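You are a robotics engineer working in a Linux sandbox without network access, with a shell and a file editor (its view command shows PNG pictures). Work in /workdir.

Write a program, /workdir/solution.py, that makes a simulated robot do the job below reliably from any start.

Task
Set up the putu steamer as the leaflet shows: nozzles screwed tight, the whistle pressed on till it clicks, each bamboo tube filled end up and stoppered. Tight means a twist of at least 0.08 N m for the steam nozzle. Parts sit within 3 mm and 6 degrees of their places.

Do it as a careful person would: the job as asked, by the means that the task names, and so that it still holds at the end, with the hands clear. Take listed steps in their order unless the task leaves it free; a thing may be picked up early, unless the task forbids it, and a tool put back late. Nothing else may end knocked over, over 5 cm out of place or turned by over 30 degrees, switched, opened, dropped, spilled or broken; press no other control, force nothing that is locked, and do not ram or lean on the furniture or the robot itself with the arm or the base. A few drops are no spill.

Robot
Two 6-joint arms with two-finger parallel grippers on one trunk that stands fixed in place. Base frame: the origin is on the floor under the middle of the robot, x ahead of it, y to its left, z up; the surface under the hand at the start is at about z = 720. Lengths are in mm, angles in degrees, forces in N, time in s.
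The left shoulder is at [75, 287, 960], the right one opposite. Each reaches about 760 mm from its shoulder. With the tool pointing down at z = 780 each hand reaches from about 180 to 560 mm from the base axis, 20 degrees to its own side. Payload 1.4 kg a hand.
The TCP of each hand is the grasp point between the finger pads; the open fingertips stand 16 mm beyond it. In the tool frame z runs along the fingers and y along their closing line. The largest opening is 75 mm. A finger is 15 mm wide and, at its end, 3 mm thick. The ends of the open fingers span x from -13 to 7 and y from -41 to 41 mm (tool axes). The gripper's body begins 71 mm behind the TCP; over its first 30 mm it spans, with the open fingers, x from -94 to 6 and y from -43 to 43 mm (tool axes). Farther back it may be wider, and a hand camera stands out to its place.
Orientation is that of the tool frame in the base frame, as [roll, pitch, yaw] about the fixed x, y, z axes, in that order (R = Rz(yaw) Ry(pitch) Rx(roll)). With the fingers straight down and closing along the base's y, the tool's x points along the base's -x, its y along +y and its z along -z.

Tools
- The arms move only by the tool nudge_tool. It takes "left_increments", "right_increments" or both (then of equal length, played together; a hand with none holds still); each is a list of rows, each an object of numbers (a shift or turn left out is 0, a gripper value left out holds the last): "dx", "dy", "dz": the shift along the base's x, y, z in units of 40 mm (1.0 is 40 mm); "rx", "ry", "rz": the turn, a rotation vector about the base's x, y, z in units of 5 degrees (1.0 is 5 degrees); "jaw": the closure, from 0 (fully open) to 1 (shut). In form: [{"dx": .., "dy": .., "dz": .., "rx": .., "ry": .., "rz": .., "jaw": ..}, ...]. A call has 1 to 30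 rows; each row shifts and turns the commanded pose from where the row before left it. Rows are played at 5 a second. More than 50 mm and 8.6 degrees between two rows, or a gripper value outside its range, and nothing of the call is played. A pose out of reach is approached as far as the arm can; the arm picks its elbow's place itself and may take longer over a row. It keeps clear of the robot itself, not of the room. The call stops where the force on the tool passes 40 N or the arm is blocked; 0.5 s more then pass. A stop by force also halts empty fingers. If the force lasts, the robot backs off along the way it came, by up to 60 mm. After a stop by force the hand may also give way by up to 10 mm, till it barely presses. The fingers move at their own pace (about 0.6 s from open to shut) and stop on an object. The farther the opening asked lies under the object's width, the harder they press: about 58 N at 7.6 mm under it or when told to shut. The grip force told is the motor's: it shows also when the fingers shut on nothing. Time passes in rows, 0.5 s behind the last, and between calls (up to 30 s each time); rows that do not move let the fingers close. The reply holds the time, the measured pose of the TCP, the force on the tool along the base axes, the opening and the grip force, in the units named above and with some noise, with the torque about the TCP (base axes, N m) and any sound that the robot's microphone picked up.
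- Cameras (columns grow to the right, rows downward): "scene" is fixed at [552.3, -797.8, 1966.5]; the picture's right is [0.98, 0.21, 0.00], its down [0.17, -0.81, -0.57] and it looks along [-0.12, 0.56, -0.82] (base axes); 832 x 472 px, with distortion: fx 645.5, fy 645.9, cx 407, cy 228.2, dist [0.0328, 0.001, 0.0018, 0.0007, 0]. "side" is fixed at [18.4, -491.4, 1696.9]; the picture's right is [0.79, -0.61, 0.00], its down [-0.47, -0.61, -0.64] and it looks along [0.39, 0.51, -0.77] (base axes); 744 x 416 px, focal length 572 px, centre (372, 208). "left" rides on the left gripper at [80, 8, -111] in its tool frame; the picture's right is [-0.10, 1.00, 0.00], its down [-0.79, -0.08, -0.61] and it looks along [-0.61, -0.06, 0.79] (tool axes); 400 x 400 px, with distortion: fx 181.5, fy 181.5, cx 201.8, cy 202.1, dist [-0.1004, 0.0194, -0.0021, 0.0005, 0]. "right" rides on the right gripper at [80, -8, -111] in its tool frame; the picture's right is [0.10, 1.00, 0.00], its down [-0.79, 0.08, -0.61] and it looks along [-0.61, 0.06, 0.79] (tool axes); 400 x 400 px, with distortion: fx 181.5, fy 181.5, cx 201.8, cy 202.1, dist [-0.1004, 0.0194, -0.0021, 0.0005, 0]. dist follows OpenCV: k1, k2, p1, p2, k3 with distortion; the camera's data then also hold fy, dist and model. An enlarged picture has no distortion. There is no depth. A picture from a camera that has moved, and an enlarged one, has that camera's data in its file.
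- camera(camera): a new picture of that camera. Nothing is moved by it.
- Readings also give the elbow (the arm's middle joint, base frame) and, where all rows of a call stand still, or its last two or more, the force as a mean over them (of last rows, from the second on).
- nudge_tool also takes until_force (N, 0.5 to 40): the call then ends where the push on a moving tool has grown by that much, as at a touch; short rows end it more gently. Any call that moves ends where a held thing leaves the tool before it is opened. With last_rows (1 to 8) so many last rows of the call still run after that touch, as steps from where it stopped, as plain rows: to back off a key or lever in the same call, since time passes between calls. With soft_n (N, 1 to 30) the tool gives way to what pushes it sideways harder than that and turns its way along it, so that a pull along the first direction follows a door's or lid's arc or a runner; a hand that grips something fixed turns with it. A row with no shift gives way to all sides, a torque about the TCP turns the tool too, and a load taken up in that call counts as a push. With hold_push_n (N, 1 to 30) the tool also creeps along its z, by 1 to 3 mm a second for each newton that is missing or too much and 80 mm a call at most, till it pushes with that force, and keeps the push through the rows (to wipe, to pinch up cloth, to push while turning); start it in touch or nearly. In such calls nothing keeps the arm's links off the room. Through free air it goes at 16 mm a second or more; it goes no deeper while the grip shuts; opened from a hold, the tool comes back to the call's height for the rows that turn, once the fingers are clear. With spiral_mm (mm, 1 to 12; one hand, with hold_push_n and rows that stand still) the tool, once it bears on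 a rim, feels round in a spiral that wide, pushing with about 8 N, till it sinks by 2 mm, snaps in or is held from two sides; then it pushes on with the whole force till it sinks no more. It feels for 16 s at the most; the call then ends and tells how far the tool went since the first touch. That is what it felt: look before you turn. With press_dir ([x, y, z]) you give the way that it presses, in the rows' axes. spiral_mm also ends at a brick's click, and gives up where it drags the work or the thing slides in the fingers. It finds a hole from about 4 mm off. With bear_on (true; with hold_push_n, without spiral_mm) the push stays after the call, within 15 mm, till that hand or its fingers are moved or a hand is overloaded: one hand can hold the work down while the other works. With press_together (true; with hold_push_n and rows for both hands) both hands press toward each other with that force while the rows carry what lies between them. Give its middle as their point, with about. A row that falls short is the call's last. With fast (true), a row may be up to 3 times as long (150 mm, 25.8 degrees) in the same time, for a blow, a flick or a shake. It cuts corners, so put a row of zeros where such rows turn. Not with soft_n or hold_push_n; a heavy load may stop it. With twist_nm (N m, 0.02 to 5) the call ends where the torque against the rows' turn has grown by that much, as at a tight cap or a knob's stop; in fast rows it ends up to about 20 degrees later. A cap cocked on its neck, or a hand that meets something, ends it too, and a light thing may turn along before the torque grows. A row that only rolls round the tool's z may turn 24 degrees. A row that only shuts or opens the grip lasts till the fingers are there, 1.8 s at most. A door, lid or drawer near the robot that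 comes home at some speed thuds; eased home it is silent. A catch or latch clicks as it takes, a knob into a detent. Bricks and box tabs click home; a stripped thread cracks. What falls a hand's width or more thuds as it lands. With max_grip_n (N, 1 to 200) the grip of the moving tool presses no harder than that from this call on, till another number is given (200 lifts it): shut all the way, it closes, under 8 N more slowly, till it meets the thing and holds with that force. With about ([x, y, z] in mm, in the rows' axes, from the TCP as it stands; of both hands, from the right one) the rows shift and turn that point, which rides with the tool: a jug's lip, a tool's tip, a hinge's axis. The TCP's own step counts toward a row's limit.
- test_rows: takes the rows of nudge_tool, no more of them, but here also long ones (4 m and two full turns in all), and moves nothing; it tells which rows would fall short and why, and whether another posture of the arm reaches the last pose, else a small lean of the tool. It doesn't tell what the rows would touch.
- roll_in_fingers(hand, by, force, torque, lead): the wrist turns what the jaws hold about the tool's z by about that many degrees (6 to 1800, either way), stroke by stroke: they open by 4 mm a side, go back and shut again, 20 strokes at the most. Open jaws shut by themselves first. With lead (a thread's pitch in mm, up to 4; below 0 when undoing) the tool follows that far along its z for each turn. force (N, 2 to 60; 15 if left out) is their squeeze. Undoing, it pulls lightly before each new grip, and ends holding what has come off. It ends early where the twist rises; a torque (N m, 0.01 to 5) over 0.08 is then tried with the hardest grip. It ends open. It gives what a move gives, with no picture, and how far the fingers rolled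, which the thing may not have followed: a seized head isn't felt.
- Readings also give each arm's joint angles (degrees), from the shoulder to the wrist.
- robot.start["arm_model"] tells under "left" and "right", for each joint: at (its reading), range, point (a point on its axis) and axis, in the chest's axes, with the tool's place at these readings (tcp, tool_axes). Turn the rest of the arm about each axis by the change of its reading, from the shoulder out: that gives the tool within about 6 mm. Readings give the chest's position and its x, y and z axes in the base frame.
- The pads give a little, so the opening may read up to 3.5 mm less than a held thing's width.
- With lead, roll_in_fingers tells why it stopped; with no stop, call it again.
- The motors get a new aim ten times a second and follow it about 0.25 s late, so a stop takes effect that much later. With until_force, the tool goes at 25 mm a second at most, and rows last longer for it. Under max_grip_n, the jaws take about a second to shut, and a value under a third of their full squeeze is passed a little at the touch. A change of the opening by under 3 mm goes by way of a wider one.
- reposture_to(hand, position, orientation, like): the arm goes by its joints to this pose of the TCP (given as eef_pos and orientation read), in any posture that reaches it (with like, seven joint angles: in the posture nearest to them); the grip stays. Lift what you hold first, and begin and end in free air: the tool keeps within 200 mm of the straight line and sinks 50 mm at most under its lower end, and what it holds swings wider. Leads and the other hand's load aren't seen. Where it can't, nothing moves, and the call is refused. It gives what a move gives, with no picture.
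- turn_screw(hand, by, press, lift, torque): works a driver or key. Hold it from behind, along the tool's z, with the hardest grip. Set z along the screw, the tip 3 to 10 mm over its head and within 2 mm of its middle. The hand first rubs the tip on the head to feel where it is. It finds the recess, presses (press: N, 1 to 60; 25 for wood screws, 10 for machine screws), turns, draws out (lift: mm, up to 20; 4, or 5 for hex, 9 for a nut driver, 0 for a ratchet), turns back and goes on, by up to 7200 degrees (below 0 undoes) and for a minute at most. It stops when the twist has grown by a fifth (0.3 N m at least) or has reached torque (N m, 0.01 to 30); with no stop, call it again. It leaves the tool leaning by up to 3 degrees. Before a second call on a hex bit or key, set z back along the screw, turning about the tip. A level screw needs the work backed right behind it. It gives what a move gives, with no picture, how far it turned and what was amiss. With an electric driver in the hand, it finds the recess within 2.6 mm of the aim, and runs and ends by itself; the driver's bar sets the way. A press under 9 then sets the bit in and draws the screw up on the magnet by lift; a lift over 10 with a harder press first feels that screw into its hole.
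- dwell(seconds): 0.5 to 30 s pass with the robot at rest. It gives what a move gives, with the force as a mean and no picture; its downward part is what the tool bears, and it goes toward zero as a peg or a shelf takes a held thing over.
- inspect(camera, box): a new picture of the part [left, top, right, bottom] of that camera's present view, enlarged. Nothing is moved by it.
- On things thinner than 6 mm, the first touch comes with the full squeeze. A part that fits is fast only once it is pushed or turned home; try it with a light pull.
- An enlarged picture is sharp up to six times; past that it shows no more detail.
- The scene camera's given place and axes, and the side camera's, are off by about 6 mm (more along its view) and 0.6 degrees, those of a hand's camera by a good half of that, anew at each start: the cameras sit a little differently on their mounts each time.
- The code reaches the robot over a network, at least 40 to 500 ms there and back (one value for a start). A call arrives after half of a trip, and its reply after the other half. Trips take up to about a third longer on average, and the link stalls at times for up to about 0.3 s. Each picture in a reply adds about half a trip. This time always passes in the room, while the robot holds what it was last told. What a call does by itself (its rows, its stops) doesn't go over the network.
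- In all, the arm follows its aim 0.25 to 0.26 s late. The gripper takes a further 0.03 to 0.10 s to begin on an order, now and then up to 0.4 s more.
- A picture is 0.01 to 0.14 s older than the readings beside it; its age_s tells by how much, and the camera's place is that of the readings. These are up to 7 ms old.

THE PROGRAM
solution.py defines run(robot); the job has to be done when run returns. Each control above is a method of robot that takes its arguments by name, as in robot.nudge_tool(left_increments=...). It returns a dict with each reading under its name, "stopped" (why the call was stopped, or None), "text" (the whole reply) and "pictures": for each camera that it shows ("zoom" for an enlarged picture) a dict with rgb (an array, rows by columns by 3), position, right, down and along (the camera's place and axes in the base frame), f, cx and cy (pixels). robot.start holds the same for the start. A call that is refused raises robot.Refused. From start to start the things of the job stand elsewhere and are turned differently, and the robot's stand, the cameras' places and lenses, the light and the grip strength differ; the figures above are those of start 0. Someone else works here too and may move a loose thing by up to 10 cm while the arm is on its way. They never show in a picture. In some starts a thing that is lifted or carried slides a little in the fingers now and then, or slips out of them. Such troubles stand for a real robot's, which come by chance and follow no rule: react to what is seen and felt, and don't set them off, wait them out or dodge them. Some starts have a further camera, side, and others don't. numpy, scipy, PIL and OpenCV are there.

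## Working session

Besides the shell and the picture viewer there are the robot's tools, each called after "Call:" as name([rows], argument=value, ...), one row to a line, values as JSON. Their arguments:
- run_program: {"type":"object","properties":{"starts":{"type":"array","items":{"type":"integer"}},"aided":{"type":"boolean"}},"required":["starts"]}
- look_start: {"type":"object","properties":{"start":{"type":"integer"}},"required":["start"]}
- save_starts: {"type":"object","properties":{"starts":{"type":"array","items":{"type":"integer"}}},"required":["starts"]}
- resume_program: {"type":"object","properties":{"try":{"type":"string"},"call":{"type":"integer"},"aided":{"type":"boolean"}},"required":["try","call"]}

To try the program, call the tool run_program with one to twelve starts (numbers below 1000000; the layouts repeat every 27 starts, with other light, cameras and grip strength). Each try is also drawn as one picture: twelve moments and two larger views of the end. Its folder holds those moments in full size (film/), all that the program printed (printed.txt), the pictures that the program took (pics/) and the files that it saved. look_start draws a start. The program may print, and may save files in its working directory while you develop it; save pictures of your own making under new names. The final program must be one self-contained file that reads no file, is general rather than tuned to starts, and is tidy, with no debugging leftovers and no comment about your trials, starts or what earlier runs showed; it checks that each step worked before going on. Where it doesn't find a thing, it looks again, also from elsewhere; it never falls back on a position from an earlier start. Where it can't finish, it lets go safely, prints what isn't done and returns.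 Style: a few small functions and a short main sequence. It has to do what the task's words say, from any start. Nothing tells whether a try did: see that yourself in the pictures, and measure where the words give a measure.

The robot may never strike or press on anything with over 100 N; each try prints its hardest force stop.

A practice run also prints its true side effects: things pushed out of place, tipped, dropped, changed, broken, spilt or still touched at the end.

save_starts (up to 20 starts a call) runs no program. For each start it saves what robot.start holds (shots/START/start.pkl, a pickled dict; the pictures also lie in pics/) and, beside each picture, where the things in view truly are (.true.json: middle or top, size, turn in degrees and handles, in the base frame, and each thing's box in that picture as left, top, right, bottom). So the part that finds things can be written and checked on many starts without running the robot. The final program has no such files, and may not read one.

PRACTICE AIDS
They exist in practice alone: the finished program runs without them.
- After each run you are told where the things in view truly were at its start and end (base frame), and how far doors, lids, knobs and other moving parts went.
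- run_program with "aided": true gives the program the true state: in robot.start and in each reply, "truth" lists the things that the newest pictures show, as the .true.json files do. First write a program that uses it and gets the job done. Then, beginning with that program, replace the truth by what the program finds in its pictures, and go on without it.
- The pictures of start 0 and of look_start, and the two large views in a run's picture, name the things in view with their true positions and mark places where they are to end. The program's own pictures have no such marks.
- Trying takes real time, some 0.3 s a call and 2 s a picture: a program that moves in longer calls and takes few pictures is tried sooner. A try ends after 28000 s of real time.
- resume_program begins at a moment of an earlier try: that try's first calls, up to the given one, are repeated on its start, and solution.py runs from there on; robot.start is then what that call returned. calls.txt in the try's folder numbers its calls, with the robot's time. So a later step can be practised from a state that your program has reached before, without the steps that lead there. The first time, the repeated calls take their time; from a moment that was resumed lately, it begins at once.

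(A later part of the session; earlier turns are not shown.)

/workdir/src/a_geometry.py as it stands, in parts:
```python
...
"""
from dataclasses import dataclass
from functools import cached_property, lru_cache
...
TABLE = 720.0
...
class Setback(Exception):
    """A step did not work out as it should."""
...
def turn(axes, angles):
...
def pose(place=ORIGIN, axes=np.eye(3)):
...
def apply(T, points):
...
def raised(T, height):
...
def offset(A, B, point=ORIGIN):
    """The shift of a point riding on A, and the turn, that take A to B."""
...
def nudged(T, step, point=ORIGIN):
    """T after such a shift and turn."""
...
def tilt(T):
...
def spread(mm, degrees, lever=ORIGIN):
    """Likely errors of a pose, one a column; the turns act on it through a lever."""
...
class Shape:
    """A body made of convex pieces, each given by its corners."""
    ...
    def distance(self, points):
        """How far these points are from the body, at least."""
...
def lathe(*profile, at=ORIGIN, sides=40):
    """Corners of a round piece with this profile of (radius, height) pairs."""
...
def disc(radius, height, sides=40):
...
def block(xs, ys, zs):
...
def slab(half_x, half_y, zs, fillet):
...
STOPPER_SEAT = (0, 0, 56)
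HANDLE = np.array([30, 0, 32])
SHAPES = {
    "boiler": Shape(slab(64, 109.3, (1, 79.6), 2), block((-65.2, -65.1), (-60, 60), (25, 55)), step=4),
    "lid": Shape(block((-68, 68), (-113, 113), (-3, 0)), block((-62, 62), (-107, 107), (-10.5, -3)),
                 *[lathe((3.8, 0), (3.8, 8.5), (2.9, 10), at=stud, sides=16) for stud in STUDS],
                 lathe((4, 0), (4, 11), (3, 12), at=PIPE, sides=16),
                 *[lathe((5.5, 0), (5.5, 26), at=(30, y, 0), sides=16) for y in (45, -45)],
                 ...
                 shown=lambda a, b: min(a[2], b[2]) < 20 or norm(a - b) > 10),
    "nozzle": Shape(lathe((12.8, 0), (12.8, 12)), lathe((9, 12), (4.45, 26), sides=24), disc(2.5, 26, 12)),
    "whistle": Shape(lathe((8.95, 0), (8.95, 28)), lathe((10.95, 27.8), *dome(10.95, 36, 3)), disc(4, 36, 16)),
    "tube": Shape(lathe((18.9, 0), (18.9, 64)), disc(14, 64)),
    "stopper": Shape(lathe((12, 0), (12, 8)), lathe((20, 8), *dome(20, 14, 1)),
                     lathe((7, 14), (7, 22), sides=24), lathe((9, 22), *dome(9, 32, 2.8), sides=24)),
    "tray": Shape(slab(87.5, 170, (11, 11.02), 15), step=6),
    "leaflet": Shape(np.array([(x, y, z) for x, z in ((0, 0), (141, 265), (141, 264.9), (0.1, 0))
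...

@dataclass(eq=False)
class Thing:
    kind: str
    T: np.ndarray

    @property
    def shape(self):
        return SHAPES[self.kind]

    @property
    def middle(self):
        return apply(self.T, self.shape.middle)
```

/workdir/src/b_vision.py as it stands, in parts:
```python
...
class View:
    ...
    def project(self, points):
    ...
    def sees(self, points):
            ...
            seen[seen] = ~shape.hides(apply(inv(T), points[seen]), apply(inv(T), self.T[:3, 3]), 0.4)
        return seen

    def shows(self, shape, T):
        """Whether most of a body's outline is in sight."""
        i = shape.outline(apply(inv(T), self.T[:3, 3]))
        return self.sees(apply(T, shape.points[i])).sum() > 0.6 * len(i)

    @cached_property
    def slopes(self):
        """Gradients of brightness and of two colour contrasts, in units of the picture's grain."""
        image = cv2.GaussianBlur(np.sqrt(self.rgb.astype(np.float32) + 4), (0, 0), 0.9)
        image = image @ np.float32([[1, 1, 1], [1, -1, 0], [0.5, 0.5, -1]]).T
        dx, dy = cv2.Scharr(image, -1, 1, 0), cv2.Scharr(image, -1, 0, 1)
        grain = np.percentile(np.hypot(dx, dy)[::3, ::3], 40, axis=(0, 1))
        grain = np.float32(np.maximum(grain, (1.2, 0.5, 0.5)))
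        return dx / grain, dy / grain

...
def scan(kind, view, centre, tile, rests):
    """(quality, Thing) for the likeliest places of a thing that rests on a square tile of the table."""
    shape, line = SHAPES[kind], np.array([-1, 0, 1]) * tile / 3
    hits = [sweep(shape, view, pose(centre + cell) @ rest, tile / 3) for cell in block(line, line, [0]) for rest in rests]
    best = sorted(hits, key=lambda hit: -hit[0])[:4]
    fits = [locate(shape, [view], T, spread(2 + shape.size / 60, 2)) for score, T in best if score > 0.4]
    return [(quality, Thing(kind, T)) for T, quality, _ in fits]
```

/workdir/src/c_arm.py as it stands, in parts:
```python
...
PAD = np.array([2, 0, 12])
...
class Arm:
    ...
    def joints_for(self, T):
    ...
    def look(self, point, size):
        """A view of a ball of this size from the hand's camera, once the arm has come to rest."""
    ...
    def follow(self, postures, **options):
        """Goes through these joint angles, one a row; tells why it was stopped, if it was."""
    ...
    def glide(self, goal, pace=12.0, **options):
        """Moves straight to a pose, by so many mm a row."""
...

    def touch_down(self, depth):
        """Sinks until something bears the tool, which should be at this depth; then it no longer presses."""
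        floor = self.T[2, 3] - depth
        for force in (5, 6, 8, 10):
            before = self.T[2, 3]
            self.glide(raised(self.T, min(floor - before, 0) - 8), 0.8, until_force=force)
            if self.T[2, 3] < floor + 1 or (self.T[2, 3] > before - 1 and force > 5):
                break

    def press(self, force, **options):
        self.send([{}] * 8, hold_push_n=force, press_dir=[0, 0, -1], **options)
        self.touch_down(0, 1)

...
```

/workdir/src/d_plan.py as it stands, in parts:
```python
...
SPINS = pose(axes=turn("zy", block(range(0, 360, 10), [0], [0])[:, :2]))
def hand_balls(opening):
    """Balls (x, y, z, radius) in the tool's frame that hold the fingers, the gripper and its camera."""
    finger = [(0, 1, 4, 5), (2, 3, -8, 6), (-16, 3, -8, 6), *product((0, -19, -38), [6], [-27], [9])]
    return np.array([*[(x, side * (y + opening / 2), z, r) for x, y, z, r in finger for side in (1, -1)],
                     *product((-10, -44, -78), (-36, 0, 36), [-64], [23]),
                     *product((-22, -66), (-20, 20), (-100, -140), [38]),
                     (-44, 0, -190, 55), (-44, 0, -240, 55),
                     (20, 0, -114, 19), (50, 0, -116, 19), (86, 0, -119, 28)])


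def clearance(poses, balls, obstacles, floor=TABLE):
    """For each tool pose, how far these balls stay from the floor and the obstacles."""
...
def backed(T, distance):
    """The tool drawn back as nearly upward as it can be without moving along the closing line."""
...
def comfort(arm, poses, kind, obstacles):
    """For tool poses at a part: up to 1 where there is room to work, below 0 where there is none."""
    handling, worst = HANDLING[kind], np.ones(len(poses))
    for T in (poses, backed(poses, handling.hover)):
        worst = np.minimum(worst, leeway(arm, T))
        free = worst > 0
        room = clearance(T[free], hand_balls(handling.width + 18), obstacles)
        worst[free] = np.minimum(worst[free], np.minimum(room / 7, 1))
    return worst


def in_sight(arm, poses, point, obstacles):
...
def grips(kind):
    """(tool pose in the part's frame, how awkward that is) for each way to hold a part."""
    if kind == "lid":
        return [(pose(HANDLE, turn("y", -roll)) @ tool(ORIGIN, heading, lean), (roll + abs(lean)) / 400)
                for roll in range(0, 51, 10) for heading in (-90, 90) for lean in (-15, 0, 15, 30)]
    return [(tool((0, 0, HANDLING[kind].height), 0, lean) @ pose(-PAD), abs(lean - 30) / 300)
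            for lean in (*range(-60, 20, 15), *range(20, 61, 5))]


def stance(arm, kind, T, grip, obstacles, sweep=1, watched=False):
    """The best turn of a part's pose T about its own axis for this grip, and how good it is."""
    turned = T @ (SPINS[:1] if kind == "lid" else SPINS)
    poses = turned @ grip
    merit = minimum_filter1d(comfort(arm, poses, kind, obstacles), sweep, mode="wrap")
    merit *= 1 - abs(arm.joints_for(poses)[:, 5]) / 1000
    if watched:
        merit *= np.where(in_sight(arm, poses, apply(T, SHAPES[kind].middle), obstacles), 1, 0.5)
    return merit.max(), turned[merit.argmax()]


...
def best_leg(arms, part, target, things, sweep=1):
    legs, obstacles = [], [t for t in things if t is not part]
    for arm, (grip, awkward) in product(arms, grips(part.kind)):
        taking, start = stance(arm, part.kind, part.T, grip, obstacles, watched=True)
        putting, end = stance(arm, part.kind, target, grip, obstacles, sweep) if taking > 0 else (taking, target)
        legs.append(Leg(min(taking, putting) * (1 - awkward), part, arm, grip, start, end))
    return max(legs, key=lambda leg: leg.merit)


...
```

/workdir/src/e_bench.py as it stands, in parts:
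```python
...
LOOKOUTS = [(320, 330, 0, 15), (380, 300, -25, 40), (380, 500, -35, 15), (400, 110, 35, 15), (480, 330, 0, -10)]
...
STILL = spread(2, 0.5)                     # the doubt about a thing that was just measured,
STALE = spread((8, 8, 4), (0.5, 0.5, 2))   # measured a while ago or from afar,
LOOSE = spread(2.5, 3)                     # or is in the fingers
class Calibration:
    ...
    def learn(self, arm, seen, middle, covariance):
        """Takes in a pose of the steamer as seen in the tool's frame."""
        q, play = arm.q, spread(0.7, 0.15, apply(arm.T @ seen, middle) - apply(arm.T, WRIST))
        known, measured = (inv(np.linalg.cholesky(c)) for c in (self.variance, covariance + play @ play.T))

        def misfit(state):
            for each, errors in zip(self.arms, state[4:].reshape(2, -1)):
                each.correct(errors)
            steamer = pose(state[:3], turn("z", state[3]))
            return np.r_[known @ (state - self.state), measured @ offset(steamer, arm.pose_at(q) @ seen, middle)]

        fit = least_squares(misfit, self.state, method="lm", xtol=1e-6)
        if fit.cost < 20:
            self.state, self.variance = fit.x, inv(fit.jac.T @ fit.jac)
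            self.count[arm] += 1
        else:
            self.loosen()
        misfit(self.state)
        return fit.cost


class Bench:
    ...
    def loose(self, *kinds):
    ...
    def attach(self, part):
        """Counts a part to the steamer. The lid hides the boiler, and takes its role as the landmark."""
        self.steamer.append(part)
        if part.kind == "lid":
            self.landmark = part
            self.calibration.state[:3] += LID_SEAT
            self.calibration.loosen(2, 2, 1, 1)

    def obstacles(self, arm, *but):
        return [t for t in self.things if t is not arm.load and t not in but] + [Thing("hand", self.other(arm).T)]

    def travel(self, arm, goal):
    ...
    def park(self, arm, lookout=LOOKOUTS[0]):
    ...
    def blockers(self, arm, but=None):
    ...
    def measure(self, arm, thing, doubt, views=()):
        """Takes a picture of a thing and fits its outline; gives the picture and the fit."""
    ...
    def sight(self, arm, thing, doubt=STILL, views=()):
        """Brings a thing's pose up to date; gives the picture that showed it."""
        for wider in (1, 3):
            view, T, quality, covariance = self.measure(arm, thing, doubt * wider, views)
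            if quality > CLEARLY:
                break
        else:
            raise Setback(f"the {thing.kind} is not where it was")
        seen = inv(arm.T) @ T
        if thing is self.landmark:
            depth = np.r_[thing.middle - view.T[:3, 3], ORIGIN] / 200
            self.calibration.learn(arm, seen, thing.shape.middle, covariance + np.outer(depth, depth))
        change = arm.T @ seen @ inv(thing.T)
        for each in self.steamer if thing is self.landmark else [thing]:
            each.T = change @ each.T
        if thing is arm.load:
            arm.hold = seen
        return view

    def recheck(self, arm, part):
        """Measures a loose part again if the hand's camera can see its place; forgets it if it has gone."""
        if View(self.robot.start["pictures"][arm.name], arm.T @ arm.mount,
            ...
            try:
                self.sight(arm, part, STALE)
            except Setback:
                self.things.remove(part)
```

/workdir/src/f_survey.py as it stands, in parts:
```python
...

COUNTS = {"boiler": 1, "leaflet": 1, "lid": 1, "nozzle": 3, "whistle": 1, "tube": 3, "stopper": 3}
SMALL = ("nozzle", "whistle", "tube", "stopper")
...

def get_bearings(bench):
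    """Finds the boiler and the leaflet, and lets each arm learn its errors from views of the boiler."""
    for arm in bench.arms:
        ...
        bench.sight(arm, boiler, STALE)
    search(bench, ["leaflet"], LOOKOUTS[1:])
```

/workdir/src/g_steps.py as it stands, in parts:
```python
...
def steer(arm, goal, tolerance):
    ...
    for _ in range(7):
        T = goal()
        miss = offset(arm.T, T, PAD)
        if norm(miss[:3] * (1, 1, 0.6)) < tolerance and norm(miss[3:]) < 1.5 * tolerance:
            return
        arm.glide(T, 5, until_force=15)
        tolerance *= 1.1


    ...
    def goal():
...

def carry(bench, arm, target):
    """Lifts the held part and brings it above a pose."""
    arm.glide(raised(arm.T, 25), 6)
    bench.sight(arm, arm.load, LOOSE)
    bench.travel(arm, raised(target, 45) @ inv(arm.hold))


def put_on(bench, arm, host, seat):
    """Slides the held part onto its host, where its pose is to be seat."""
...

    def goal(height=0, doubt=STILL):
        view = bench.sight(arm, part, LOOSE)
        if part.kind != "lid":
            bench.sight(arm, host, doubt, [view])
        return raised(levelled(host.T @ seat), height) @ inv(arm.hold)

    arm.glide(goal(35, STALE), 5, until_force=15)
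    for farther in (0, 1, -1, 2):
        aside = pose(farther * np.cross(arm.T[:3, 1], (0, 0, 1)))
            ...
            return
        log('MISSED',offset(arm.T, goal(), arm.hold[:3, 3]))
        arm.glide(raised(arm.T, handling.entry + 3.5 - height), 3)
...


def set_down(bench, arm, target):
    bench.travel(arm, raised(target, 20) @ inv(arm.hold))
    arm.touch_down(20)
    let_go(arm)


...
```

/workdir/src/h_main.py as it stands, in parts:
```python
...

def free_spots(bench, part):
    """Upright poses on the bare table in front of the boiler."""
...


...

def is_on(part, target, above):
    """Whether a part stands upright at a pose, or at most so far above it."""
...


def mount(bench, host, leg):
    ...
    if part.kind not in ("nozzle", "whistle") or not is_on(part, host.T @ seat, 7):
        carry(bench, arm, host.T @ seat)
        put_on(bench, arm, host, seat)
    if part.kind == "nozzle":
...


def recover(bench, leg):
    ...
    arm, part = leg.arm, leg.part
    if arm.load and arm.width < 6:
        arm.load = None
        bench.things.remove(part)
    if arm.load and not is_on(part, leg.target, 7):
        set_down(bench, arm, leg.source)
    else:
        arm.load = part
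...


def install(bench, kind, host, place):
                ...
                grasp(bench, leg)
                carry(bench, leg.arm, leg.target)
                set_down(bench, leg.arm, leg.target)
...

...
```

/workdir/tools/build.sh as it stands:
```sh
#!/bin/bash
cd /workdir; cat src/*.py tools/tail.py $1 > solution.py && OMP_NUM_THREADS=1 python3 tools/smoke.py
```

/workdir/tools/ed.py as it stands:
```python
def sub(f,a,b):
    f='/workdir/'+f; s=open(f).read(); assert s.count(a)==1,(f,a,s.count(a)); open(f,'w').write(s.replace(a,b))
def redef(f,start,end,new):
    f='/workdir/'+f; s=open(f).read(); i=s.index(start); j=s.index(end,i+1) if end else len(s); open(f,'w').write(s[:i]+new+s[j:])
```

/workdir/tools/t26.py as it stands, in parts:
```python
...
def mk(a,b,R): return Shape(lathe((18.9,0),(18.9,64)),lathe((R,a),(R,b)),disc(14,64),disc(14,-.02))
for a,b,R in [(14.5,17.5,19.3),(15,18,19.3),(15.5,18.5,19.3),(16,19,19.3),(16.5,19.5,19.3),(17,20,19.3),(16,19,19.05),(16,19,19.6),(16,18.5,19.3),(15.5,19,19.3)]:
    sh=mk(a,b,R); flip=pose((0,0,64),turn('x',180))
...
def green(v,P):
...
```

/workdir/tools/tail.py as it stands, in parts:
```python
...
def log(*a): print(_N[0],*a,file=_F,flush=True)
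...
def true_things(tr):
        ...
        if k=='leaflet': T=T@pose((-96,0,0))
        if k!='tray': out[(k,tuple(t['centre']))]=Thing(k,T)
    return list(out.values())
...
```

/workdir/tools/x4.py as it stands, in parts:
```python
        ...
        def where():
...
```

```bash
cd /workdir/tools && python3 - <<'E'
s=open('t26.py').read()
s=s.replace("[(14.5,17.5,19.3),(15,18,19.3),(15.5,18.5,19.3),(16,19,19.3),(16.5,19.5,19.3),(17,20,19.3),(16,19,19.05),(16,19,19.6),(16,18.5,19.3),(15.5,19,19.3)]","[(17.5,20.5,19.3),(17.5,21,19.3),(18,21,19.3),(17.2,20.5,19.1),(17.8,20.8,19.6),(17.8,21.3,19.6)]").replace('1.2*r+2','1.08*r+1')
open('t26.py','w').write(s)
E
OMP_NUM_THREADS=1 python3 t26.py
```

```text
17.5 20.5 19.3 [0.85 0.76] 0.05 13
17.5 21 19.3 [0.87 0.75] 0.08 13
18 21 19.3 [0.85 0.75] 0.06 13
17.2 20.5 19.1 [0.86 0.76] 0.06 13
17.8 20.8 19.6 [0.84 0.74] 0.04 13
17.8 21.3 19.6 [0.86 0.75] 0.06 13
016_start28 boiler 0.79/0.79 0.72/0.0 0.65/0.0 0.79/0.82 0.73/-1 0.69/0.0 0.88/0.81 0.79/0.0 tube 0.92 1.0 1.0
016_start30 boiler 0.70/0.74 0.71/-1 0.61/0.0 0.59/0.52 0.67/-1 0.48/0.0 0.34/0.0 0.45/0.0 tube
017_start33 boiler 0.75/0.79 0.70/0.0 0.65/0.0 0.77/0.69 0.36/0.0 0.43/0.0 tube 0.61 0.76 0.72 0.58
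017_start36 boiler 0.79/0.96 0.57/0.0 0.50/0.0 0.57/0.11 0.45/0.0 0.49/0.02 tube 0.81 0.78 0.58 0.92
016_start39 boiler 0.75/0.69 0.66/0.0 0.55/0.0 0.76/0.68 0.72/-1 0.68/0.0 0.81/0.87 0.78/0.17 tube 1.0 0.75 0.7
```

```bash
cd /workdir/tools && python3 - <<'E'
from ed import *
# shapes
sub('src/a_geometry.py','''"tube": Shape(lathe((18.9, 0), (18.9, 64)), disc(14, 64)),''','''"tube": Shape(lathe((18.9, 0), (18.9, 64)), lathe((19.3, 17.5), (19.3, 21)), disc(14, 64), disc(14, -0.02)),''')
sub('src/a_geometry.py','lathe((12.8, 0), (12.8, 12))','lathe((12.87, 0), (12.87, 12))')
sub('src/a_geometry.py','''    "tray": Shape(slab(87.5, 170, (11, 11.02), 15), step=6),''','''    "tray": Shape(*[block((84 * side, 87.5 * side), (-163, 163), (0, 12)) for side in (1, -1)],
                  *[block((-80, 80), (166.5 * side, 170 * side), (0, 12)) for side in (1, -1)],
                  step=6, creases=False, shown=lambda a, b: (abs(a + b) >= (175, 340, 99)).any()),''')
sub('src/a_geometry.py','''    T: np.ndarray

''','''    T: np.ndarray
    tried: tuple = ()    # the closing lines of grasps that went wrong

''')
sub('src/b_vision.py','''    @cached_property
    def slopes(self):''','''    def green(self, points):
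        """Whether a fair share of these points show green."""
        x, y = self.project(points[self.sees(points)]).round().astype(int).T
        r, g, b = cv2.blur(self.rgb, (3, 3))[y, x].T.astype(float)
        return np.sum((g > 1.08 * r + 1) & (g > 1.15 * b + 2)) > 0.2 * len(x)

    @cached_property
    def slopes(self):''')
sub('src/a_geometry.py','HANDLE = np.array','LABEL = block([-65.2], range(-55, 56, 10), range(28, 53, 4))\nHANDLE = np.array')
# arm
sub('src/c_arm.py','''    def touch_down''','''    def settle(self, goal):
        """Moves to a near pose, arriving from above so that the joints' friction always acts alike."""
        above, there = self.joints_for(np.array([raised(goal, 6), goal]))
        rows = int(norm(offset(self.T, raised(goal, 6))) / 6) + 1
        self.follow(np.vstack([np.linspace(self.q, above, rows + 1)[1:],
                               there + np.outer((1, 0.6, 0.3, 0.12, 0), above - there)]), until_force=15)

    def touch_down''')
sub('src/c_arm.py','self.touch_down(0, 1)','self.glide(raised(self.T, -8), 0.8, until_force=1)')
sub('src/g_steps.py','''        if norm(miss[:3] * (1, 1, 0.6)) < tolerance and norm(miss[3:]) < 1.5 * tolerance:
            return
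        arm.glide(T, 5, until_force=15)
        tolerance *= 1.1''','''        miss[3:] *= norm(miss[3:]) > 1.5 * tolerance
        if norm(miss * (1, 1, 0.5, 1, 1, 1)) < tolerance:
            return
        arm.settle(nudged(arm.T, miss, point))
        tolerance *= 1.1''')
sub('src/g_steps.py','''        T = goal()
        miss = offset(arm.T, T, PAD)
''','''        T, point = goal(), arm.hold[:3, 3] if arm.load else PAD
        miss = offset(arm.T, T, point)
''')
# planner
sub('src/d_plan.py','finger = [(0, 1, 4, 5),','finger = [(0, 1, 10.5, 4), (0, 1, 3, 5),')
sub('src/d_plan.py','''    for T in (poses, backed(poses, handling.hover)):''','''    balls = np.vstack([hand_balls(handling.width + 18), hand_balls(handling.width + 3)[:2]])
    for T in (poses, backed(poses, handling.hover)):''')
sub('src/d_plan.py','''        room = clearance(T[free], hand_balls(handling.width + 18), obstacles)
        worst[free] = np.minimum(worst[free], np.minimum(room / 7, 1))''','''        worst[free] = np.minimum(worst[free], (clearance(T[free], balls, obstacles) + 2) / 9)''')
sub('src/d_plan.py','abs(lean - 30) / 300)\n            for lean in (*range(-60, 20, 15), *range(20, 61, 5))]','abs(lean - 30) / 300)\n            for lean in (*range(-130, 20, 10), *range(20, 70, 5), *range(70, 101, 10))]')
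redef('src/d_plan.py','def stance','@dataclass\nclass Leg','''def stance(arm, part, grip, obstacles, sweep=1):
    """The best turn of a part's pose about its own axis for this grip, and how good it is."""
    turned = part.T @ (SPINS[:1] if part.kind == "lid" else SPINS)
    poses = turned @ grip
    merit = minimum_filter1d(comfort(arm, poses, part.kind, obstacles), sweep, mode="wrap")
    if merit.max() > 0:
        merit *= 1 - abs(arm.joints_for(poses)[:, 5]) / 1000
        merit *= np.where(in_sight(arm, poses, part.middle, obstacles), 1, 0.5)
        for line in part.tried:
            merit *= 1 - 0.7 * (poses[:, :3, 1] @ line) ** 12
    return merit.max(), turned[merit.argmax()]


''')
sub('src/d_plan.py','''        taking, start = stance(arm, part.kind, part.T, grip, obstacles, watched=True)
        putting, end = stance(arm, part.kind, target, grip, obstacles, sweep) if taking > 0 else (taking, target)''','''        taking, start = stance(arm, part, grip, obstacles)
        putting, end = stance(arm, placed, grip, obstacles, sweep) if taking > 0 else (taking, target)''')
sub('src/d_plan.py','legs, obstacles = [], [t for t in things if t is not part]','legs, placed, obstacles = [], Thing(part.kind, target), [t for t in things if t is not part]')
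# bench
sub('src/e_bench.py','spread(0.7, 0.15,','spread(0.8, 0.2,')
sub('src/e_bench.py','''        if thing is self.landmark:
            depth''','''        if thing is self.landmark and not arm.load:
            depth''')
# survey
redef('src/f_survey.py','COUNTS =','def get_bearings','''COUNTS = {"boiler": 1, "leaflet": 1, "tray": 2, "lid": 1, "nozzle": 3, "whistle": 1, "tube": 3, "stopper": 3}
TOPPLED = {"nozzle": (90, 121), "whistle": (86, 180), "tube": (90, 180), "stopper": (124, 45, 180)}


def resting(kind, tilts, yaws=(0,)):
    """The poses of a thing that rests on the origin, tilted and turned by these angles."""
    shape = SHAPES[kind]
    turns = [turn("yz", angles) for angles in product(tilts, yaws)
             if kind not in TOPPLED or angles[0] % 180 or not angles[1]]
    return [pose(-np.r_[(R @ shape.middle)[:2], min(shape.corners @ R[2])], R) for R in turns]


def rests(kind, fallen):
    """Groups of poses in which a thing is looked for on a spot."""
    if kind in TOPPLED:
        return [resting(kind, [tip], range(0, 360, 15)) for tip in (0, *TOPPLED[kind]) if fallen or tip % 180 == 0]
    limit, step, heights = {"boiler": (42, 6, (-25, 0, 25)), "leaflet": (30, 3, [0]), "tray": (40, 4, [0]),
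                            "lid": (180, 6, (4, 76) if fallen else [4])}[kind]
    return [[raised(T, height) for T in resting(kind, [0], range(-limit, limit, step)) for height in heights]]


def apart(thing, others):
    return all(norm(t.middle - thing.middle) > t.shape.size / 2.1 if t.kind == thing.kind
               else t.shape.distance(apply(inv(t.T), [thing.middle])) > 1 or thing.kind == "tray"
               for t in others if t is not thing)


def sightings(bench, arm, kinds, fallen):
    """(quality, Thing) for what one hand's camera sees of these kinds, each looked at closely."""
    size = max(SHAPES[kind].size for kind in kinds)
    tile, guesses, seen = 200 if size < 100 else 300, [], []
    centres = (block(range(200, 800, tile), range(-100, 501, tile), [TABLE]) + (tile / 2, tile / 2, 1)) * (1, arm.side, 1)
    if fallen and len(bench.steamer) > 1:
        centres = np.vstack([centres, apply(bench.landmark.T, [(0, 60, 0), (0, -60, 0)])])
    for centre in centres:
        view = arm.look(centre + (0, 0, SHAPES[kinds[0]].middle[2]), 1.3 * tile + size)
        view.blockers = bench.blockers(arm)
        for kind in kinds:
            for group in rests(kind, fallen):
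                guesses += scan(kind, view, centre, tile, group)
    for quality, thing in sorted(guesses, key=lambda guess: -guess[0]):
        rivals = [t for _, t in seen if t.kind == thing.kind and tilt(inv(t.T) @ thing.T) < 20]
        if quality > 0.4 and len(seen) < 4 + 6 * (len(kinds) - 1 + fallen) and apart(thing, bench.things + rivals):
            view, thing.T, quality, _ = bench.measure(arm, thing, spread((8, 8, 5), (2, 2, 5)))
            labelled = thing.kind != "boiler" or view.green(apply(thing.T, LABEL))
            seen.append((quality * view.shows(thing.shape, thing.T) * labelled, thing))
    return seen


def search(bench, kinds, lookouts=LOOKOUTS[:2] + LOOKOUTS):
    """Looks from one place after another until all things of these kinds are known."""
    def missing():
        return [kind for kind in kinds if sum(t.kind == kind for t in bench.things) < COUNTS[kind]]

    for tries, lookout in enumerate(lookouts):
        if not missing():
            break
        for arm in bench.arms:
            bench.park(arm, lookout)
        seen = [found for arm in bench.arms for found in sightings(bench, arm, missing(), tries > 1)]
        for quality, thing in sorted(seen, key=lambda found: -found[0]):
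            if quality > 0.62 and thing.kind in missing() and apart(thing, bench.things):
                bench.things.append(thing)


def review(bench):
    """Looks over the loose parts, and searches for all that are not where they were."""
    for arm in bench.arms:
        bench.park(arm)
    for part in bench.loose():
        bench.recheck(bench.arms[int(part.T[1, 3] < 0)], part)
    for part in bench.loose():
        if not apart(part, [t for t in bench.things if t.kind == part.kind]):
            bench.things.remove(part)
    search(bench, ["lid"])
    search(bench, TOPPLED)


''')
sub('src/f_survey.py','''    search(bench, ["leaflet"], LOOKOUTS[1:])''','''    search(bench, ["tray"], LOOKOUTS[:2])
    search(bench, ["leaflet"], LOOKOUTS[1:4])''')
sub('src/b_vision.py','spread(2 + shape.size / 60, 2))','spread(2 + shape.size / 60, (2, 2, 4)))')
# steps
sub('src/g_steps.py','''    bench.travel(arm, raised(target, 45) @ inv(arm.hold))
''','''    bench.travel(arm, raised(target, 45) @ inv(arm.hold))
''')
sub('src/g_steps.py','''    arm.glide(goal(35, STALE), 5, until_force=15)
''','''    if part.kind == "lid":
        carry(bench, arm, pose((-120, 0, 10)) @ host.T @ seat)
        bench.sight(arm, host, STALE)
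    else:
        carry(bench, arm, host.T @ seat)
    arm.glide(goal(35, STALE), 5, until_force=15)
''')
sub('src/h_main.py','''        carry(bench, arm, host.T @ seat)
''','')
sub('src/g_steps.py','def set_down(bench, arm, target):\n    bench.travel(arm, raised(target, 20) @ inv(arm.hold))\n    arm.touch_down(20)','def set_down(bench, arm, target):\n    bench.travel(arm, raised(target, 45) @ inv(arm.hold))\n    arm.settle(raised(target, 12) @ inv(arm.hold))\n    arm.touch_down(14)')
sub('src/g_steps.py','''def carry(bench, arm, target):
    """Lifts the held part and brings it above a pose."""
    arm.glide(raised(arm.T, 25), 6)
    bench.sight(arm, arm.load, LOOSE)
    bench.travel(arm, raised(target, 45) @ inv(arm.hold))
''','''def lift(bench, arm):
    arm.glide(raised(arm.T, 25), 6)
    bench.sight(arm, arm.load, LOOSE)
''')
sub('src/g_steps.py','''    if part.kind == "lid":
        carry(bench, arm, pose((-120, 0, 10)) @ host.T @ seat)
        bench.sight(arm, host, STALE)
    else:
        carry(bench, arm, host.T @ seat)
    arm.glide(goal(35, STALE), 5, until_force=15)
''','''    unhiding = pose((-120, 0, 55) if part.kind == "lid" else (0, 0, 45))
    bench.travel(arm, unhiding @ host.T @ seat @ inv(arm.hold))
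    bench.sight(arm, host, STALE)
    arm.glide(goal(35), 5, until_force=15)
''')
sub('src/g_steps.py','def goal(height=0, doubt=STILL):','def goal(height=0):')
sub('src/g_steps.py','bench.sight(arm, host, doubt, [view])','bench.sight(arm, host, views=[view])')
sub('src/h_main.py','''        put_on(bench''','''        lift(bench, arm)
        put_on(bench''')
sub('src/h_main.py','carry(bench, leg.arm, leg.target)','lift(bench, leg.arm)')
redef('src/h_main.py','def free_spots','def is_on','''def stopovers(bench, part):
    """Poses on the bare table in front of the boiler in which a part can be put down."""
    spots = apply(bench.steamer[0].T, block((-170, -130, -220), (0, -70, 70), [0]))
    free = [spot for spot in spots if all(norm(t.middle - spot) > 65 for t in bench.loose() if t is not part)]
    return [pose(spot) @ T for T in resting(part.kind, (0, TOPPLED[part.kind][0]), range(0, 360, 45))
            for spot in free[:3]]


def plan(bench, kind, target):
    """The best carry of a loose part to the target, or else to a stopover from which there is one."""
    parts, sweep = bench.loose(kind), 11 if kind == "nozzle" else 1
    parts = [part for part in parts if norm(offset(part.T, target)[:2]) < 25] or parts
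    if not parts:
        raise Setback(f"no {kind} is to be seen")
    best = max((best_leg(bench.arms, part, target, bench.things, sweep) for part in parts),
               key=lambda leg: leg.merit * (1 + leg.source[1, 3] / 2000))
    merit = best.merit
    for part in parts if kind != "lid" else []:
        others = [t for t in bench.things if t is not part]
        for stopover in stopovers(bench, part):
            if merit < 0.3 and (first := best_leg(bench.arms, part, stopover, others)).merit > max(merit, 0):
                both = 0.7 * min(first.merit, best_leg(bench.arms, Thing(kind, stopover), target, others, sweep).merit)
                merit, best = (both, first) if both > merit else (merit, best)
    if merit <= 0:
        raise Setback(f"the {kind} cannot be reached")
    return best


''')
sub('src/h_main.py','''    if arm.load and arm.width < 6:
        arm.load = None
        bench.things.remove(part)
''','''    if arm.load and arm.width < 6:
        arm.load = None
        part.T = min(leg.source, leg.target, key=lambda T: norm(offset(part.T, T)[:2]))
    if not arm.load:
        part.tried += ((leg.source @ leg.grip)[:3, 1],)
''')
sub('tools/tail.py',"        if k!='tray': out","        if k in SHAPES: out")
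E
cd .. && time tools/build.sh | tail -1
```

```text
['354 PRINT Trying again: the nozzle does not sit in its place.', '393 PRINT Trying again: the nozzle does not sit in its place.', '395 PRINT Not finished: the nozzle could not be put on.', '397 END cpu 8.826518301']
real	0m9.154s
user	0m8.424s
sys	0m0.471s
```

```bash
cd /workdir/tools && python3 - <<'E'
from ed import *
sub('src/f_survey.py','200 if size < 100 else 300','200 if size < 100 else 380')
sub('src/e_bench.py','''        else:
            raise Setback(f"the {thing.kind} is not where it was")''','''        else:
            if thing in self.loose() and thing is not arm.load:
                self.things.remove(thing)
            raise Setback(f"the {thing.kind} is not where it was")''')
sub('src/e_bench.py','''            try:
                self.sight(arm, part, STALE)
            except Setback:
                self.things.remove(part)
''','''            with suppress(Setback):
                self.sight(arm, part, STALE)
''')
sub('src/e_bench.py','''"""Measures a loose part again if the hand's camera can see its place; forgets it if it has gone."""''','''"""Sights a loose part again if the hand's camera can see its place."""''')
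sub('src/e_bench.py','''"""Brings a thing's pose up to date; gives the picture that showed it."""''','''"""Brings a thing's pose up to date and gives the picture; a loose part that has gone is forgotten."""''')
sub('src/a_geometry.py','from dataclasses','from contextlib import suppress\nfrom dataclasses')
E
cat > rep.sh <<'E'
#!/bin/bash
# compact report of the runs matching $1
for d in /workdir/runs/$1*; do L=$d/log.txt; echo "== $(basename $d) missed:$(grep -c MISSED $L) $(grep END $L)"; grep -E "MISSED|Error|Setback:|heard': '[^s]" $L | sed "s/ mv.*'heard/ heard/" | cut -c1-110 | head -${2:-6}; done
E
chmod +x rep.sh; sed -i "s/log('MISSED',/log('MISSED',part.kind,/" ../src/g_steps.py; cd ..; tools/build.sh | tail -1 | cut -c1-100
```

```text
['354 PRINT Trying again: the nozzle does not sit in its place.', '393 PRINT Trying again: the nozzl
```

Call:
run_program(starts=[30,33,36,29,31,32], aided=true)

```text
start 30: the program ran to its end; ended at 908 s after 619 calls; force stops 0; side effects: none; picture: runs/019_start30/film.png
truly, at the start (base frame, mm): putu boiler middle [564.0, 101.0, 760.0], turned -94.0 degrees; boiler lid middle [494.0, 470.0, 750.0], turned -102.0 degrees; bamboo tube middle [574.0, -99.0, 756.0], turned -95.0 degrees; wooden stopper middle [493.0, -68.0, 740.0], turned 47.0 degrees; bamboo tube middle [567.0, -177.0, 756.0], turned -95.0 degrees; wooden stopper middle [502.0, -174.0, 740.0], turned 132.0 degrees; bamboo tube middle [516.0, -330.0, 756.0], turned -68.0 degrees; wooden stopper middle [447.0, -448.0, 736.0], turned 151.0 degrees; steam nozzle middle [428.0, 150.0, 733.0], turned -147.0 degrees; steam nozzle middle [726.0, 345.0, 733.0], turned -87.0 degrees; steam nozzle middle [437.0, 90.0, 733.0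], turned 169.0 degrees; steam whistle middle [572.0, -338.0, 742.0], turned 41.0 degrees; red putu tray middle [485.0, 426.0, 726.0], turned -102.0 degrees; red bamboo tray middle [530.0, -206.0, 726.0], turned -95.0 degrees
truly, at the end (base frame, mm): putu boiler middle [563.0, 101.0, 760.0], turned -94.0 degrees; boiler lid middle [563.0, 102.0, 818.0], turned -94.0 degrees; bamboo tube middle [574.0, -99.0, 756.0], turned -95.0 degrees; wooden stopper middle [493.0, -68.0, 740.0], turned 47.0 degrees; bamboo tube middle [567.0, -177.0, 756.0], turned -95.0 degrees; wooden stopper middle [502.0, -174.0, 740.0], turned 132.0 degrees; bamboo tube middle [516.0, -330.0, 756.0], turned -68.0 degrees; wooden stopper middle [447.0, -448.0, 736.0], turned 151.0 degrees; steam nozzle middle [540.0, 174.0, 816.0], turned -140.0 degrees; steam nozzle middle [726.0, 345.0, 733.0], turned -87.0 degrees; steam nozzle middle [536.0, 104.0, 816.0], turned 174.0 degrees; steam whistle middle [572.0, -338.0, 742.0], turned 41.0 degrees; red putu tray middle [485.0, 426.0, 726.0], turned -102.0 degrees; red bamboo tray middle [530.0, -206.0, 726.0], turned -95.0 degrees
Not finished: the nozzle cannot be reached.

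start 33: the program ran to its end; ended at 1624 s after 1058 calls; force stops 0; side effects: none; picture: runs/019_start33/film.png
truly, at the start (base frame, mm): putu boiler middle [530.0, 97.0, 760.0], turned -88.0 degrees; boiler lid middle [444.0, 461.0, 750.0], turned -81.0 degrees; bamboo tube middle [538.0, -141.0, 756.0], turned 21.0 degrees; wooden stopper middle [454.0, -107.0, 740.0], turned 59.0 degrees; bamboo tube middle [521.0, -222.0, 756.0], turned -91.0 degrees; wooden stopper middle [441.0, -222.0, 740.0], turned -91.0 degrees; bamboo tube middle [521.0, -300.0, 756.0], turned -91.0 degrees; wooden stopper middle [626.0, -272.0, 736.0], turned -111.0 degrees; steam nozzle middle [413.0, 107.0, 733.0], turned 142.0 degrees; steam nozzle middle [676.0, 331.0, 733.0], turned 69.0 degrees; steam nozzle middle [399.0, 222.0, 733.0], turned 63.0 degrees; steam whistle middle [521.0, -365.0, 742.0], turned -124.0 degrees; red putu tray middle [451.0, 417.0, 726.0], turned -81.0 degrees; red bamboo tray middle [487.0, -254.0, 726.0], turned -91.0 degrees; steamer leaflet middle [757.0, 31.0, 853.0], turned -99.0 degrees
truly, at the end (base frame, mm): putu boiler middle [531.0, 97.0, 760.0], turned -88.0 degrees; boiler lid middle [531.0, 97.0, 818.0], turned -88.0 degrees; bamboo tube middle [502.0, 164.0, 835.0], turned 43.0 degrees; wooden stopper middle [502.0, 164.0, 875.0], turned 92.0 degrees; bamboo tube middle [504.0, 96.0, 835.0], turned -51.0 degrees; wooden stopper middle [507.0, 26.0, 875.0], turned -64.0 degrees; bamboo tube middle [508.0, 26.0, 835.0], turned -55.0 degrees; wooden stopper middle [505.0, 97.0, 875.0], turned -78.0 degrees; steam nozzle middle [506.0, 25.0, 816.0], turned 144.0 degrees; steam nozzle middle [500.0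, 165.0, 816.0], turned 52.0 degrees; steam nozzle middle [503.0, 95.0, 816.0], turned -12.0 degrees; steam whistle middle [571.0, 12.0, 821.0], turned -104.0 degrees; red putu tray middle [454.0, 419.0, 726.0], turned -80.0 degrees; red bamboo tray middle [487.0, -254.0, 726.0], turned -91.0 degrees
Trying again: the stopper is not where it was.
The steamer is set up.

start 36: the program ran to its end; ended at 2818 s after 1910 calls; force stops 0; side effects: none; picture: runs/019_start36/film.png
truly, at the start (base frame, mm): putu boiler middle [515.0, 148.0, 760.0], turned -90.0 degrees; boiler lid middle [508.0, 547.0, 750.0], turned -91.0 degrees; bamboo tube middle [527.0, -56.0, 756.0], turned -90.0 degrees; wooden stopper middle [457.0, -30.0, 740.0], turned -125.0 degrees; bamboo tube middle [527.0, -134.0, 756.0], turned -90.0 degrees; wooden stopper middle [461.0, -134.0, 740.0], turned 114.0 degrees; bamboo tube middle [518.0, -237.0, 756.0], turned -93.0 degrees; wooden stopper middle [433.0, -261.0, 740.0], turned -3.0 degrees; steam nozzle middle [285.0, 310.0, 733.0], turned -163.0 degrees; steam nozzle middle [419.0, 352.0, 738.0], turned -121.0 degrees; steam nozzle middle [408.0, 184.0, 733.0], turned 97.0 degrees; steam whistle middle [714.0, -155.0, 738.0], turned -44.0 degrees; red putu tray middle [507.0, 502.0, 726.0], turned -91.0 degrees; red bamboo tray middle [493.0, -166.0, 726.0], turned -90.0 degrees
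truly, at the end (base frame, mm): putu boiler middle [515.0, 148.0, 760.0], turned -90.0 degrees; boiler lid middle [515.0, 147.0, 818.0], turned -90.0 degrees; bamboo tube middle [527.0, -56.0, 756.0], turned -90.0 degrees; wooden stopper middle [457.0, -30.0, 740.0], turned -125.0 degrees; bamboo tube middle [527.0, -134.0, 756.0], turned -90.0 degrees; wooden stopper middle [461.0, -134.0, 740.0], turned 114.0 degrees; bamboo tube middle [518.0, -237.0, 756.0], turned -93.0 degrees; wooden stopper middle [433.0, -261.0, 740.0], turned -3.0 degrees; steam nozzle middle [487.0, 217.0, 816.0], turned 107.0 degrees; steam nozzle middle [445.0, 170.0, 861.0], turned -98.0 degrees; steam nozzle middle [487.0, 147.0, 816.0], turned 101.0 degrees; steam whistle middle [714.0, -155.0, 738.0], turned -44.0 degrees; red putu tray middle [469.0, 330.0, 791.0], turned -66.0 degrees; red bamboo tray middle [493.0, -166.0, 726.0], turned -90.0 degrees
Trying again: the lid does not slide on.
Trying again: the lid does not slide on.
Trying again: the lid does not slide on.
Trying again: the lid does not slide on.
Trying again: the nozzle slipped out of the fingers.
Trying again: the fingers did not close on the nozzle.
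Trying again: the nozzle slipped out of the fingers.
Trying again: the nozzle slipped out of the fingers.
Trying again: the nozzle is not where it was.
Trying again: the nozzle is not where it was.
Trying again: the nozzle is not where it was.
Not finished: no nozzle is to be seen.

start 29: the program ran to its end; ended at 1882 s after 1241 calls; force stops 0; side effects: none; picture: runs/019_start29/film.png
truly, at the start (base frame, mm): putu boiler middle [521.0, -8.0, 760.0], turned -89.0 degrees; boiler lid middle [399.0, 381.0, 750.0], turned -75.0 degrees; bamboo tube middle [360.0, -166.0, 752.0], turned 65.0 degrees; wooden stopper middle [447.0, -206.0, 740.0], turned -90.0 degrees; bamboo tube middle [527.0, -284.0, 756.0], turned -90.0 degrees; wooden stopper middle [454.0, -268.0, 740.0], turned 56.0 degrees; bamboo tube middle [430.0, -440.0, 756.0], turned -64.0 degrees; wooden stopper middle [499.0, -544.0, 736.0], turned 177.0 degrees; steam nozzle middle [394.0, 96.0, 733.0], turned 64.0 degrees; steam nozzle middle [392.0, -15.0, 733.0], turned -136.0 degrees; steam nozzle middle [332.0, -54.0, 733.0], turned 102.0 degrees; steam whistle middle [364.0, -316.0, 738.0], turned -90.0 degrees; red putu tray middle [411.0, 338.0, 726.0], turned -75.0 degrees; red bamboo tray middle [493.0, -316.0, 726.0], turned -90.0 degrees
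truly, at the end (base frame, mm): putu boiler middle [521.0, -8.0, 760.0], turned -89.0 degrees; boiler lid middle [521.0, -8.0, 818.0], turned -90.0 degrees; bamboo tube middle [494.0, 62.0, 835.0], turned 85.0 degrees; wooden stopper middle [494.0, 63.0, 875.0], turned -59.0 degrees; bamboo tube middle [494.0, -8.0, 835.0], turned -62.0 degrees; wooden stopper middle [494.0, -8.0, 875.0], turned 89.0 degrees; bamboo tube middle [494.0, -78.0, 835.0], turned -14.0 degrees; wooden stopper middle [494.0, -79.0, 875.0], turned -121.0 degrees; steam nozzle middle [493.0, -78.0, 816.0], turned 44.0 degrees; steam nozzle middle [493.0, -8.0, 816.0], turned -147.0 degrees; steam nozzle middle [493.0, 62.0, 816.0], turned 143.0 degrees; steam whistle middle [557.0, -94.0, 821.0], turned -60.0 degrees; red putu tray middle [411.0, 338.0, 726.0], turned -75.0 degrees; red bamboo tray middle [493.0, -316.0, 726.0], turned -90.0 degrees
Trying again: the whistle does not slide on.
Trying again: the tube does not sit in its place.
The steamer is set up.

start 31: the program ran to its end; ended at 767 s after 346 calls; force stops 0; side effects: none; picture: runs/019_start31/film.png
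truly, at the start (base frame, mm): putu boiler middle [523.0, -59.0, 760.0], turned -97.0 degrees; boiler lid middle [499.0, 216.0, 750.0], turned -99.0 degrees; bamboo tube middle [316.0, -209.0, 752.0], turned -57.0 degrees; wooden stopper middle [430.0, -254.0, 740.0], turned -7.0 degrees; bamboo tube middle [527.0, -334.0, 756.0], turned -90.0 degrees; wooden stopper middle [614.0, -341.0, 736.0], turned -162.0 degrees; bamboo tube middle [527.0, -412.0, 756.0], turned -90.0 degrees; wooden stopper middle [700.0, -387.0, 736.0], turned -164.0 degrees; steam nozzle middle [306.0, 125.0, 733.0], turned -24.0 degrees; steam nozzle middle [337.0, 200.0, 733.0], turned 49.0 degrees; steam nozzle middle [408.0, 9.0, 733.0], turned -96.0 degrees; steam whistle middle [565.0, -524.0, 742.0], turned -42.0 degrees; red bamboo tray middle [493.0, -366.0, 726.0], turned -90.0 degrees; red putu tray middle [493.0, 254.0, 726.0], turned -90.0 degrees
truly, at the end (base frame, mm): putu boiler middle [553.0, -55.0, 760.0], turned -96.0 degrees; boiler lid middle [499.0, 216.0, 750.0], turned -99.0 degrees; bamboo tube middle [316.0, -209.0, 752.0], turned -57.0 degrees; wooden stopper middle [430.0, -254.0, 740.0], turned -7.0 degrees; bamboo tube middle [527.0, -334.0, 756.0], turned -90.0 degrees; wooden stopper middle [614.0, -341.0, 736.0], turned -162.0 degrees; bamboo tube middle [527.0, -412.0, 756.0], turned -90.0 degrees; wooden stopper middle [700.0, -387.0, 736.0], turned -164.0 degrees; steam nozzle middle [306.0, 125.0, 733.0], turned -24.0 degrees; steam nozzle middle [337.0, 200.0, 733.0], turned 49.0 degrees; steam nozzle middle [408.0, 9.0, 733.0], turned -96.0 degrees; steam whistle middle [565.0, -524.0, 742.0], turned -42.0 degrees; red bamboo tray middle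 [493.0, -366.0, 726.0], turned -90.0 degrees; red putu tray middle [493.0, 254.0, 726.0], turned -90.0 degrees
Not finished: no lid is to be seen.

start 32: the program ran to its end; ended at 1491 s after 985 calls; force stops 0; side effects: none; picture: runs/019_start32/film.png
truly, at the start (base frame, mm): putu boiler middle [614.0, -3.0, 760.0], turned -95.0 degrees; boiler lid middle [608.0, 357.0, 750.0], turned -88.0 degrees; bamboo tube middle [484.0, -136.0, 752.0], turned 159.0 degrees; wooden stopper middle [557.0, -183.0, 740.0], turned 53.0 degrees; bamboo tube middle [627.0, -284.0, 756.0], turned -90.0 degrees; wooden stopper middle [566.0, -265.0, 740.0], turned 26.0 degrees; bamboo tube middle [479.0, -536.0, 752.0], turned 124.0 degrees; wooden stopper middle [635.0, -439.0, 740.0], turned 127.0 degrees; steam nozzle middle [429.0, 226.0, 733.0], turned -139.0 degrees; steam nozzle middle [464.0, 101.0, 733.0], turned -1.0 degrees; steam nozzle middle [484.0, 231.0, 733.0], turned 32.0 degrees; steam whistle middle [558.0, -412.0, 742.0], turned 53.0 degrees; red putu tray middle [609.0, 312.0, 726.0], turned -88.0 degrees
truly, at the end (base frame, mm): putu boiler middle [615.0, -3.0, 760.0], turned -95.0 degrees; boiler lid middle [659.0, 366.0, 754.0], turned -87.0 degrees; bamboo tube middle [484.0, -136.0, 752.0], turned 159.0 degrees; wooden stopper middle [557.0, -183.0, 740.0], turned 53.0 degrees; bamboo tube middle [627.0, -284.0, 756.0], turned -90.0 degrees; wooden stopper middle [566.0, -265.0, 740.0], turned 26.0 degrees; bamboo tube middle [479.0, -536.0, 752.0], turned 124.0 degrees; wooden stopper middle [635.0, -439.0, 740.0], turned 127.0 degrees; steam nozzle middle [429.0, 226.0, 733.0], turned -139.0 degrees;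 steam nozzle middle [464.0, 101.0, 733.0], turned -1.0 degrees; steam nozzle middle [484.0, 231.0, 733.0], turned 32.0 degrees; steam whistle middle [558.0, -412.0, 742.0], turned 53.0 degrees; red bamboo tray middle [593.0, -316.0, 726.0], turned -90.0 degrees; red putu tray middle [619.0, 313.0, 726.0], turned -88.0 degrees
Trying again: the lid does not slide on.
Trying again: the lid does not slide on.
Trying again: the lid does not slide on.
Trying again: the lid does not slide on.
Trying again: the lid does not slide on.
Trying again: the lid does not slide on.
Trying again: the lid does not slide on.
Trying again: the lid does not slide on.
Not finished: the lid could not be put on.
```

```bash
cd /workdir; tools/rep.sh 019
```

```text
== 019_start29 missed:11 1241 END cpu 223.316965721
186 MISSED lid [ 3.6 -3.3 -4.9  0.  -3.8 -0.4]
206 MISSED lid [ 3.2 -0.3 -5.   2.1 -0.1  0.8]
217 MISSED lid [ 0.3 -0.3 -5.4  2.2 -0.1  0.2]
572 MISSED nozzle [ -3.2  -0.9 -10.7   0.3  -0.2  -0.7]
596 MISSED nozzle [ -2.6  -1.3 -10.8   0.   -0.3  -0.1]
747 MISSED whistle [ -0.    0.7 -11.8   0.2  -0.6  -0.3]
== 019_start30 missed:1 619 END cpu 287.513042091
320 MISSED lid [ -2.4   0.3 -10.    0.7   0.5  -0.4]
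== 019_start31 missed:0 346 END cpu 556.61208764
== 019_start32 missed:32 985 END cpu 202.461654736
206 MISSED lid [ -1.2   0.6 -10.1  -0.6  -0.3   0.1]
222 MISSED lid [  0.5   1.4 -10.1  -0.1   0.1  -0.1]
234 MISSED lid [ -5.4   1.3 -10.5  -0.1  -0.   -0. ]
248 MISSED lid [ -1.3   1.8 -11.2  -0.6  -0.8   0.4]
302 MISSED lid [ 0.2  1.  -9.4 -0.2  0.4 -0.5]
316 MISSED lid [ -0.7   1.1 -10.   -0.1   0.3  -0.4]
== 019_start33 missed:2 1058 END cpu 205.790883718
657 MISSED whistle [  0.1  -0.3 -11.3  -0.    0.3  -0.1]
675 MISSED whistle [ -3.4  -2.5 -12.7  -0.2   0.5   0.3]
== 019_start36 missed:19 1910 END cpu 1361.976746067
191 MISSED lid [-4.7  0.8 -8.9 -0.6  2.3 -0.7]
205 MISSED lid [-8.4  1.1 -8.5 -0.7  3.1 -0.1]
217 MISSED lid [-7.   1.4 -8.8 -0.6  2.6  0.1]
233 MISSED lid [-5.4  0.4 -9.9 -0.6  1.3 -0.1]
291 MISSED lid [ -4.    1.  -10.2  -0.3   1.4  -0.5]
310 MISSED lid [-5.5 -0.1 -9.4 -0.7  1.5 -0.1]
```

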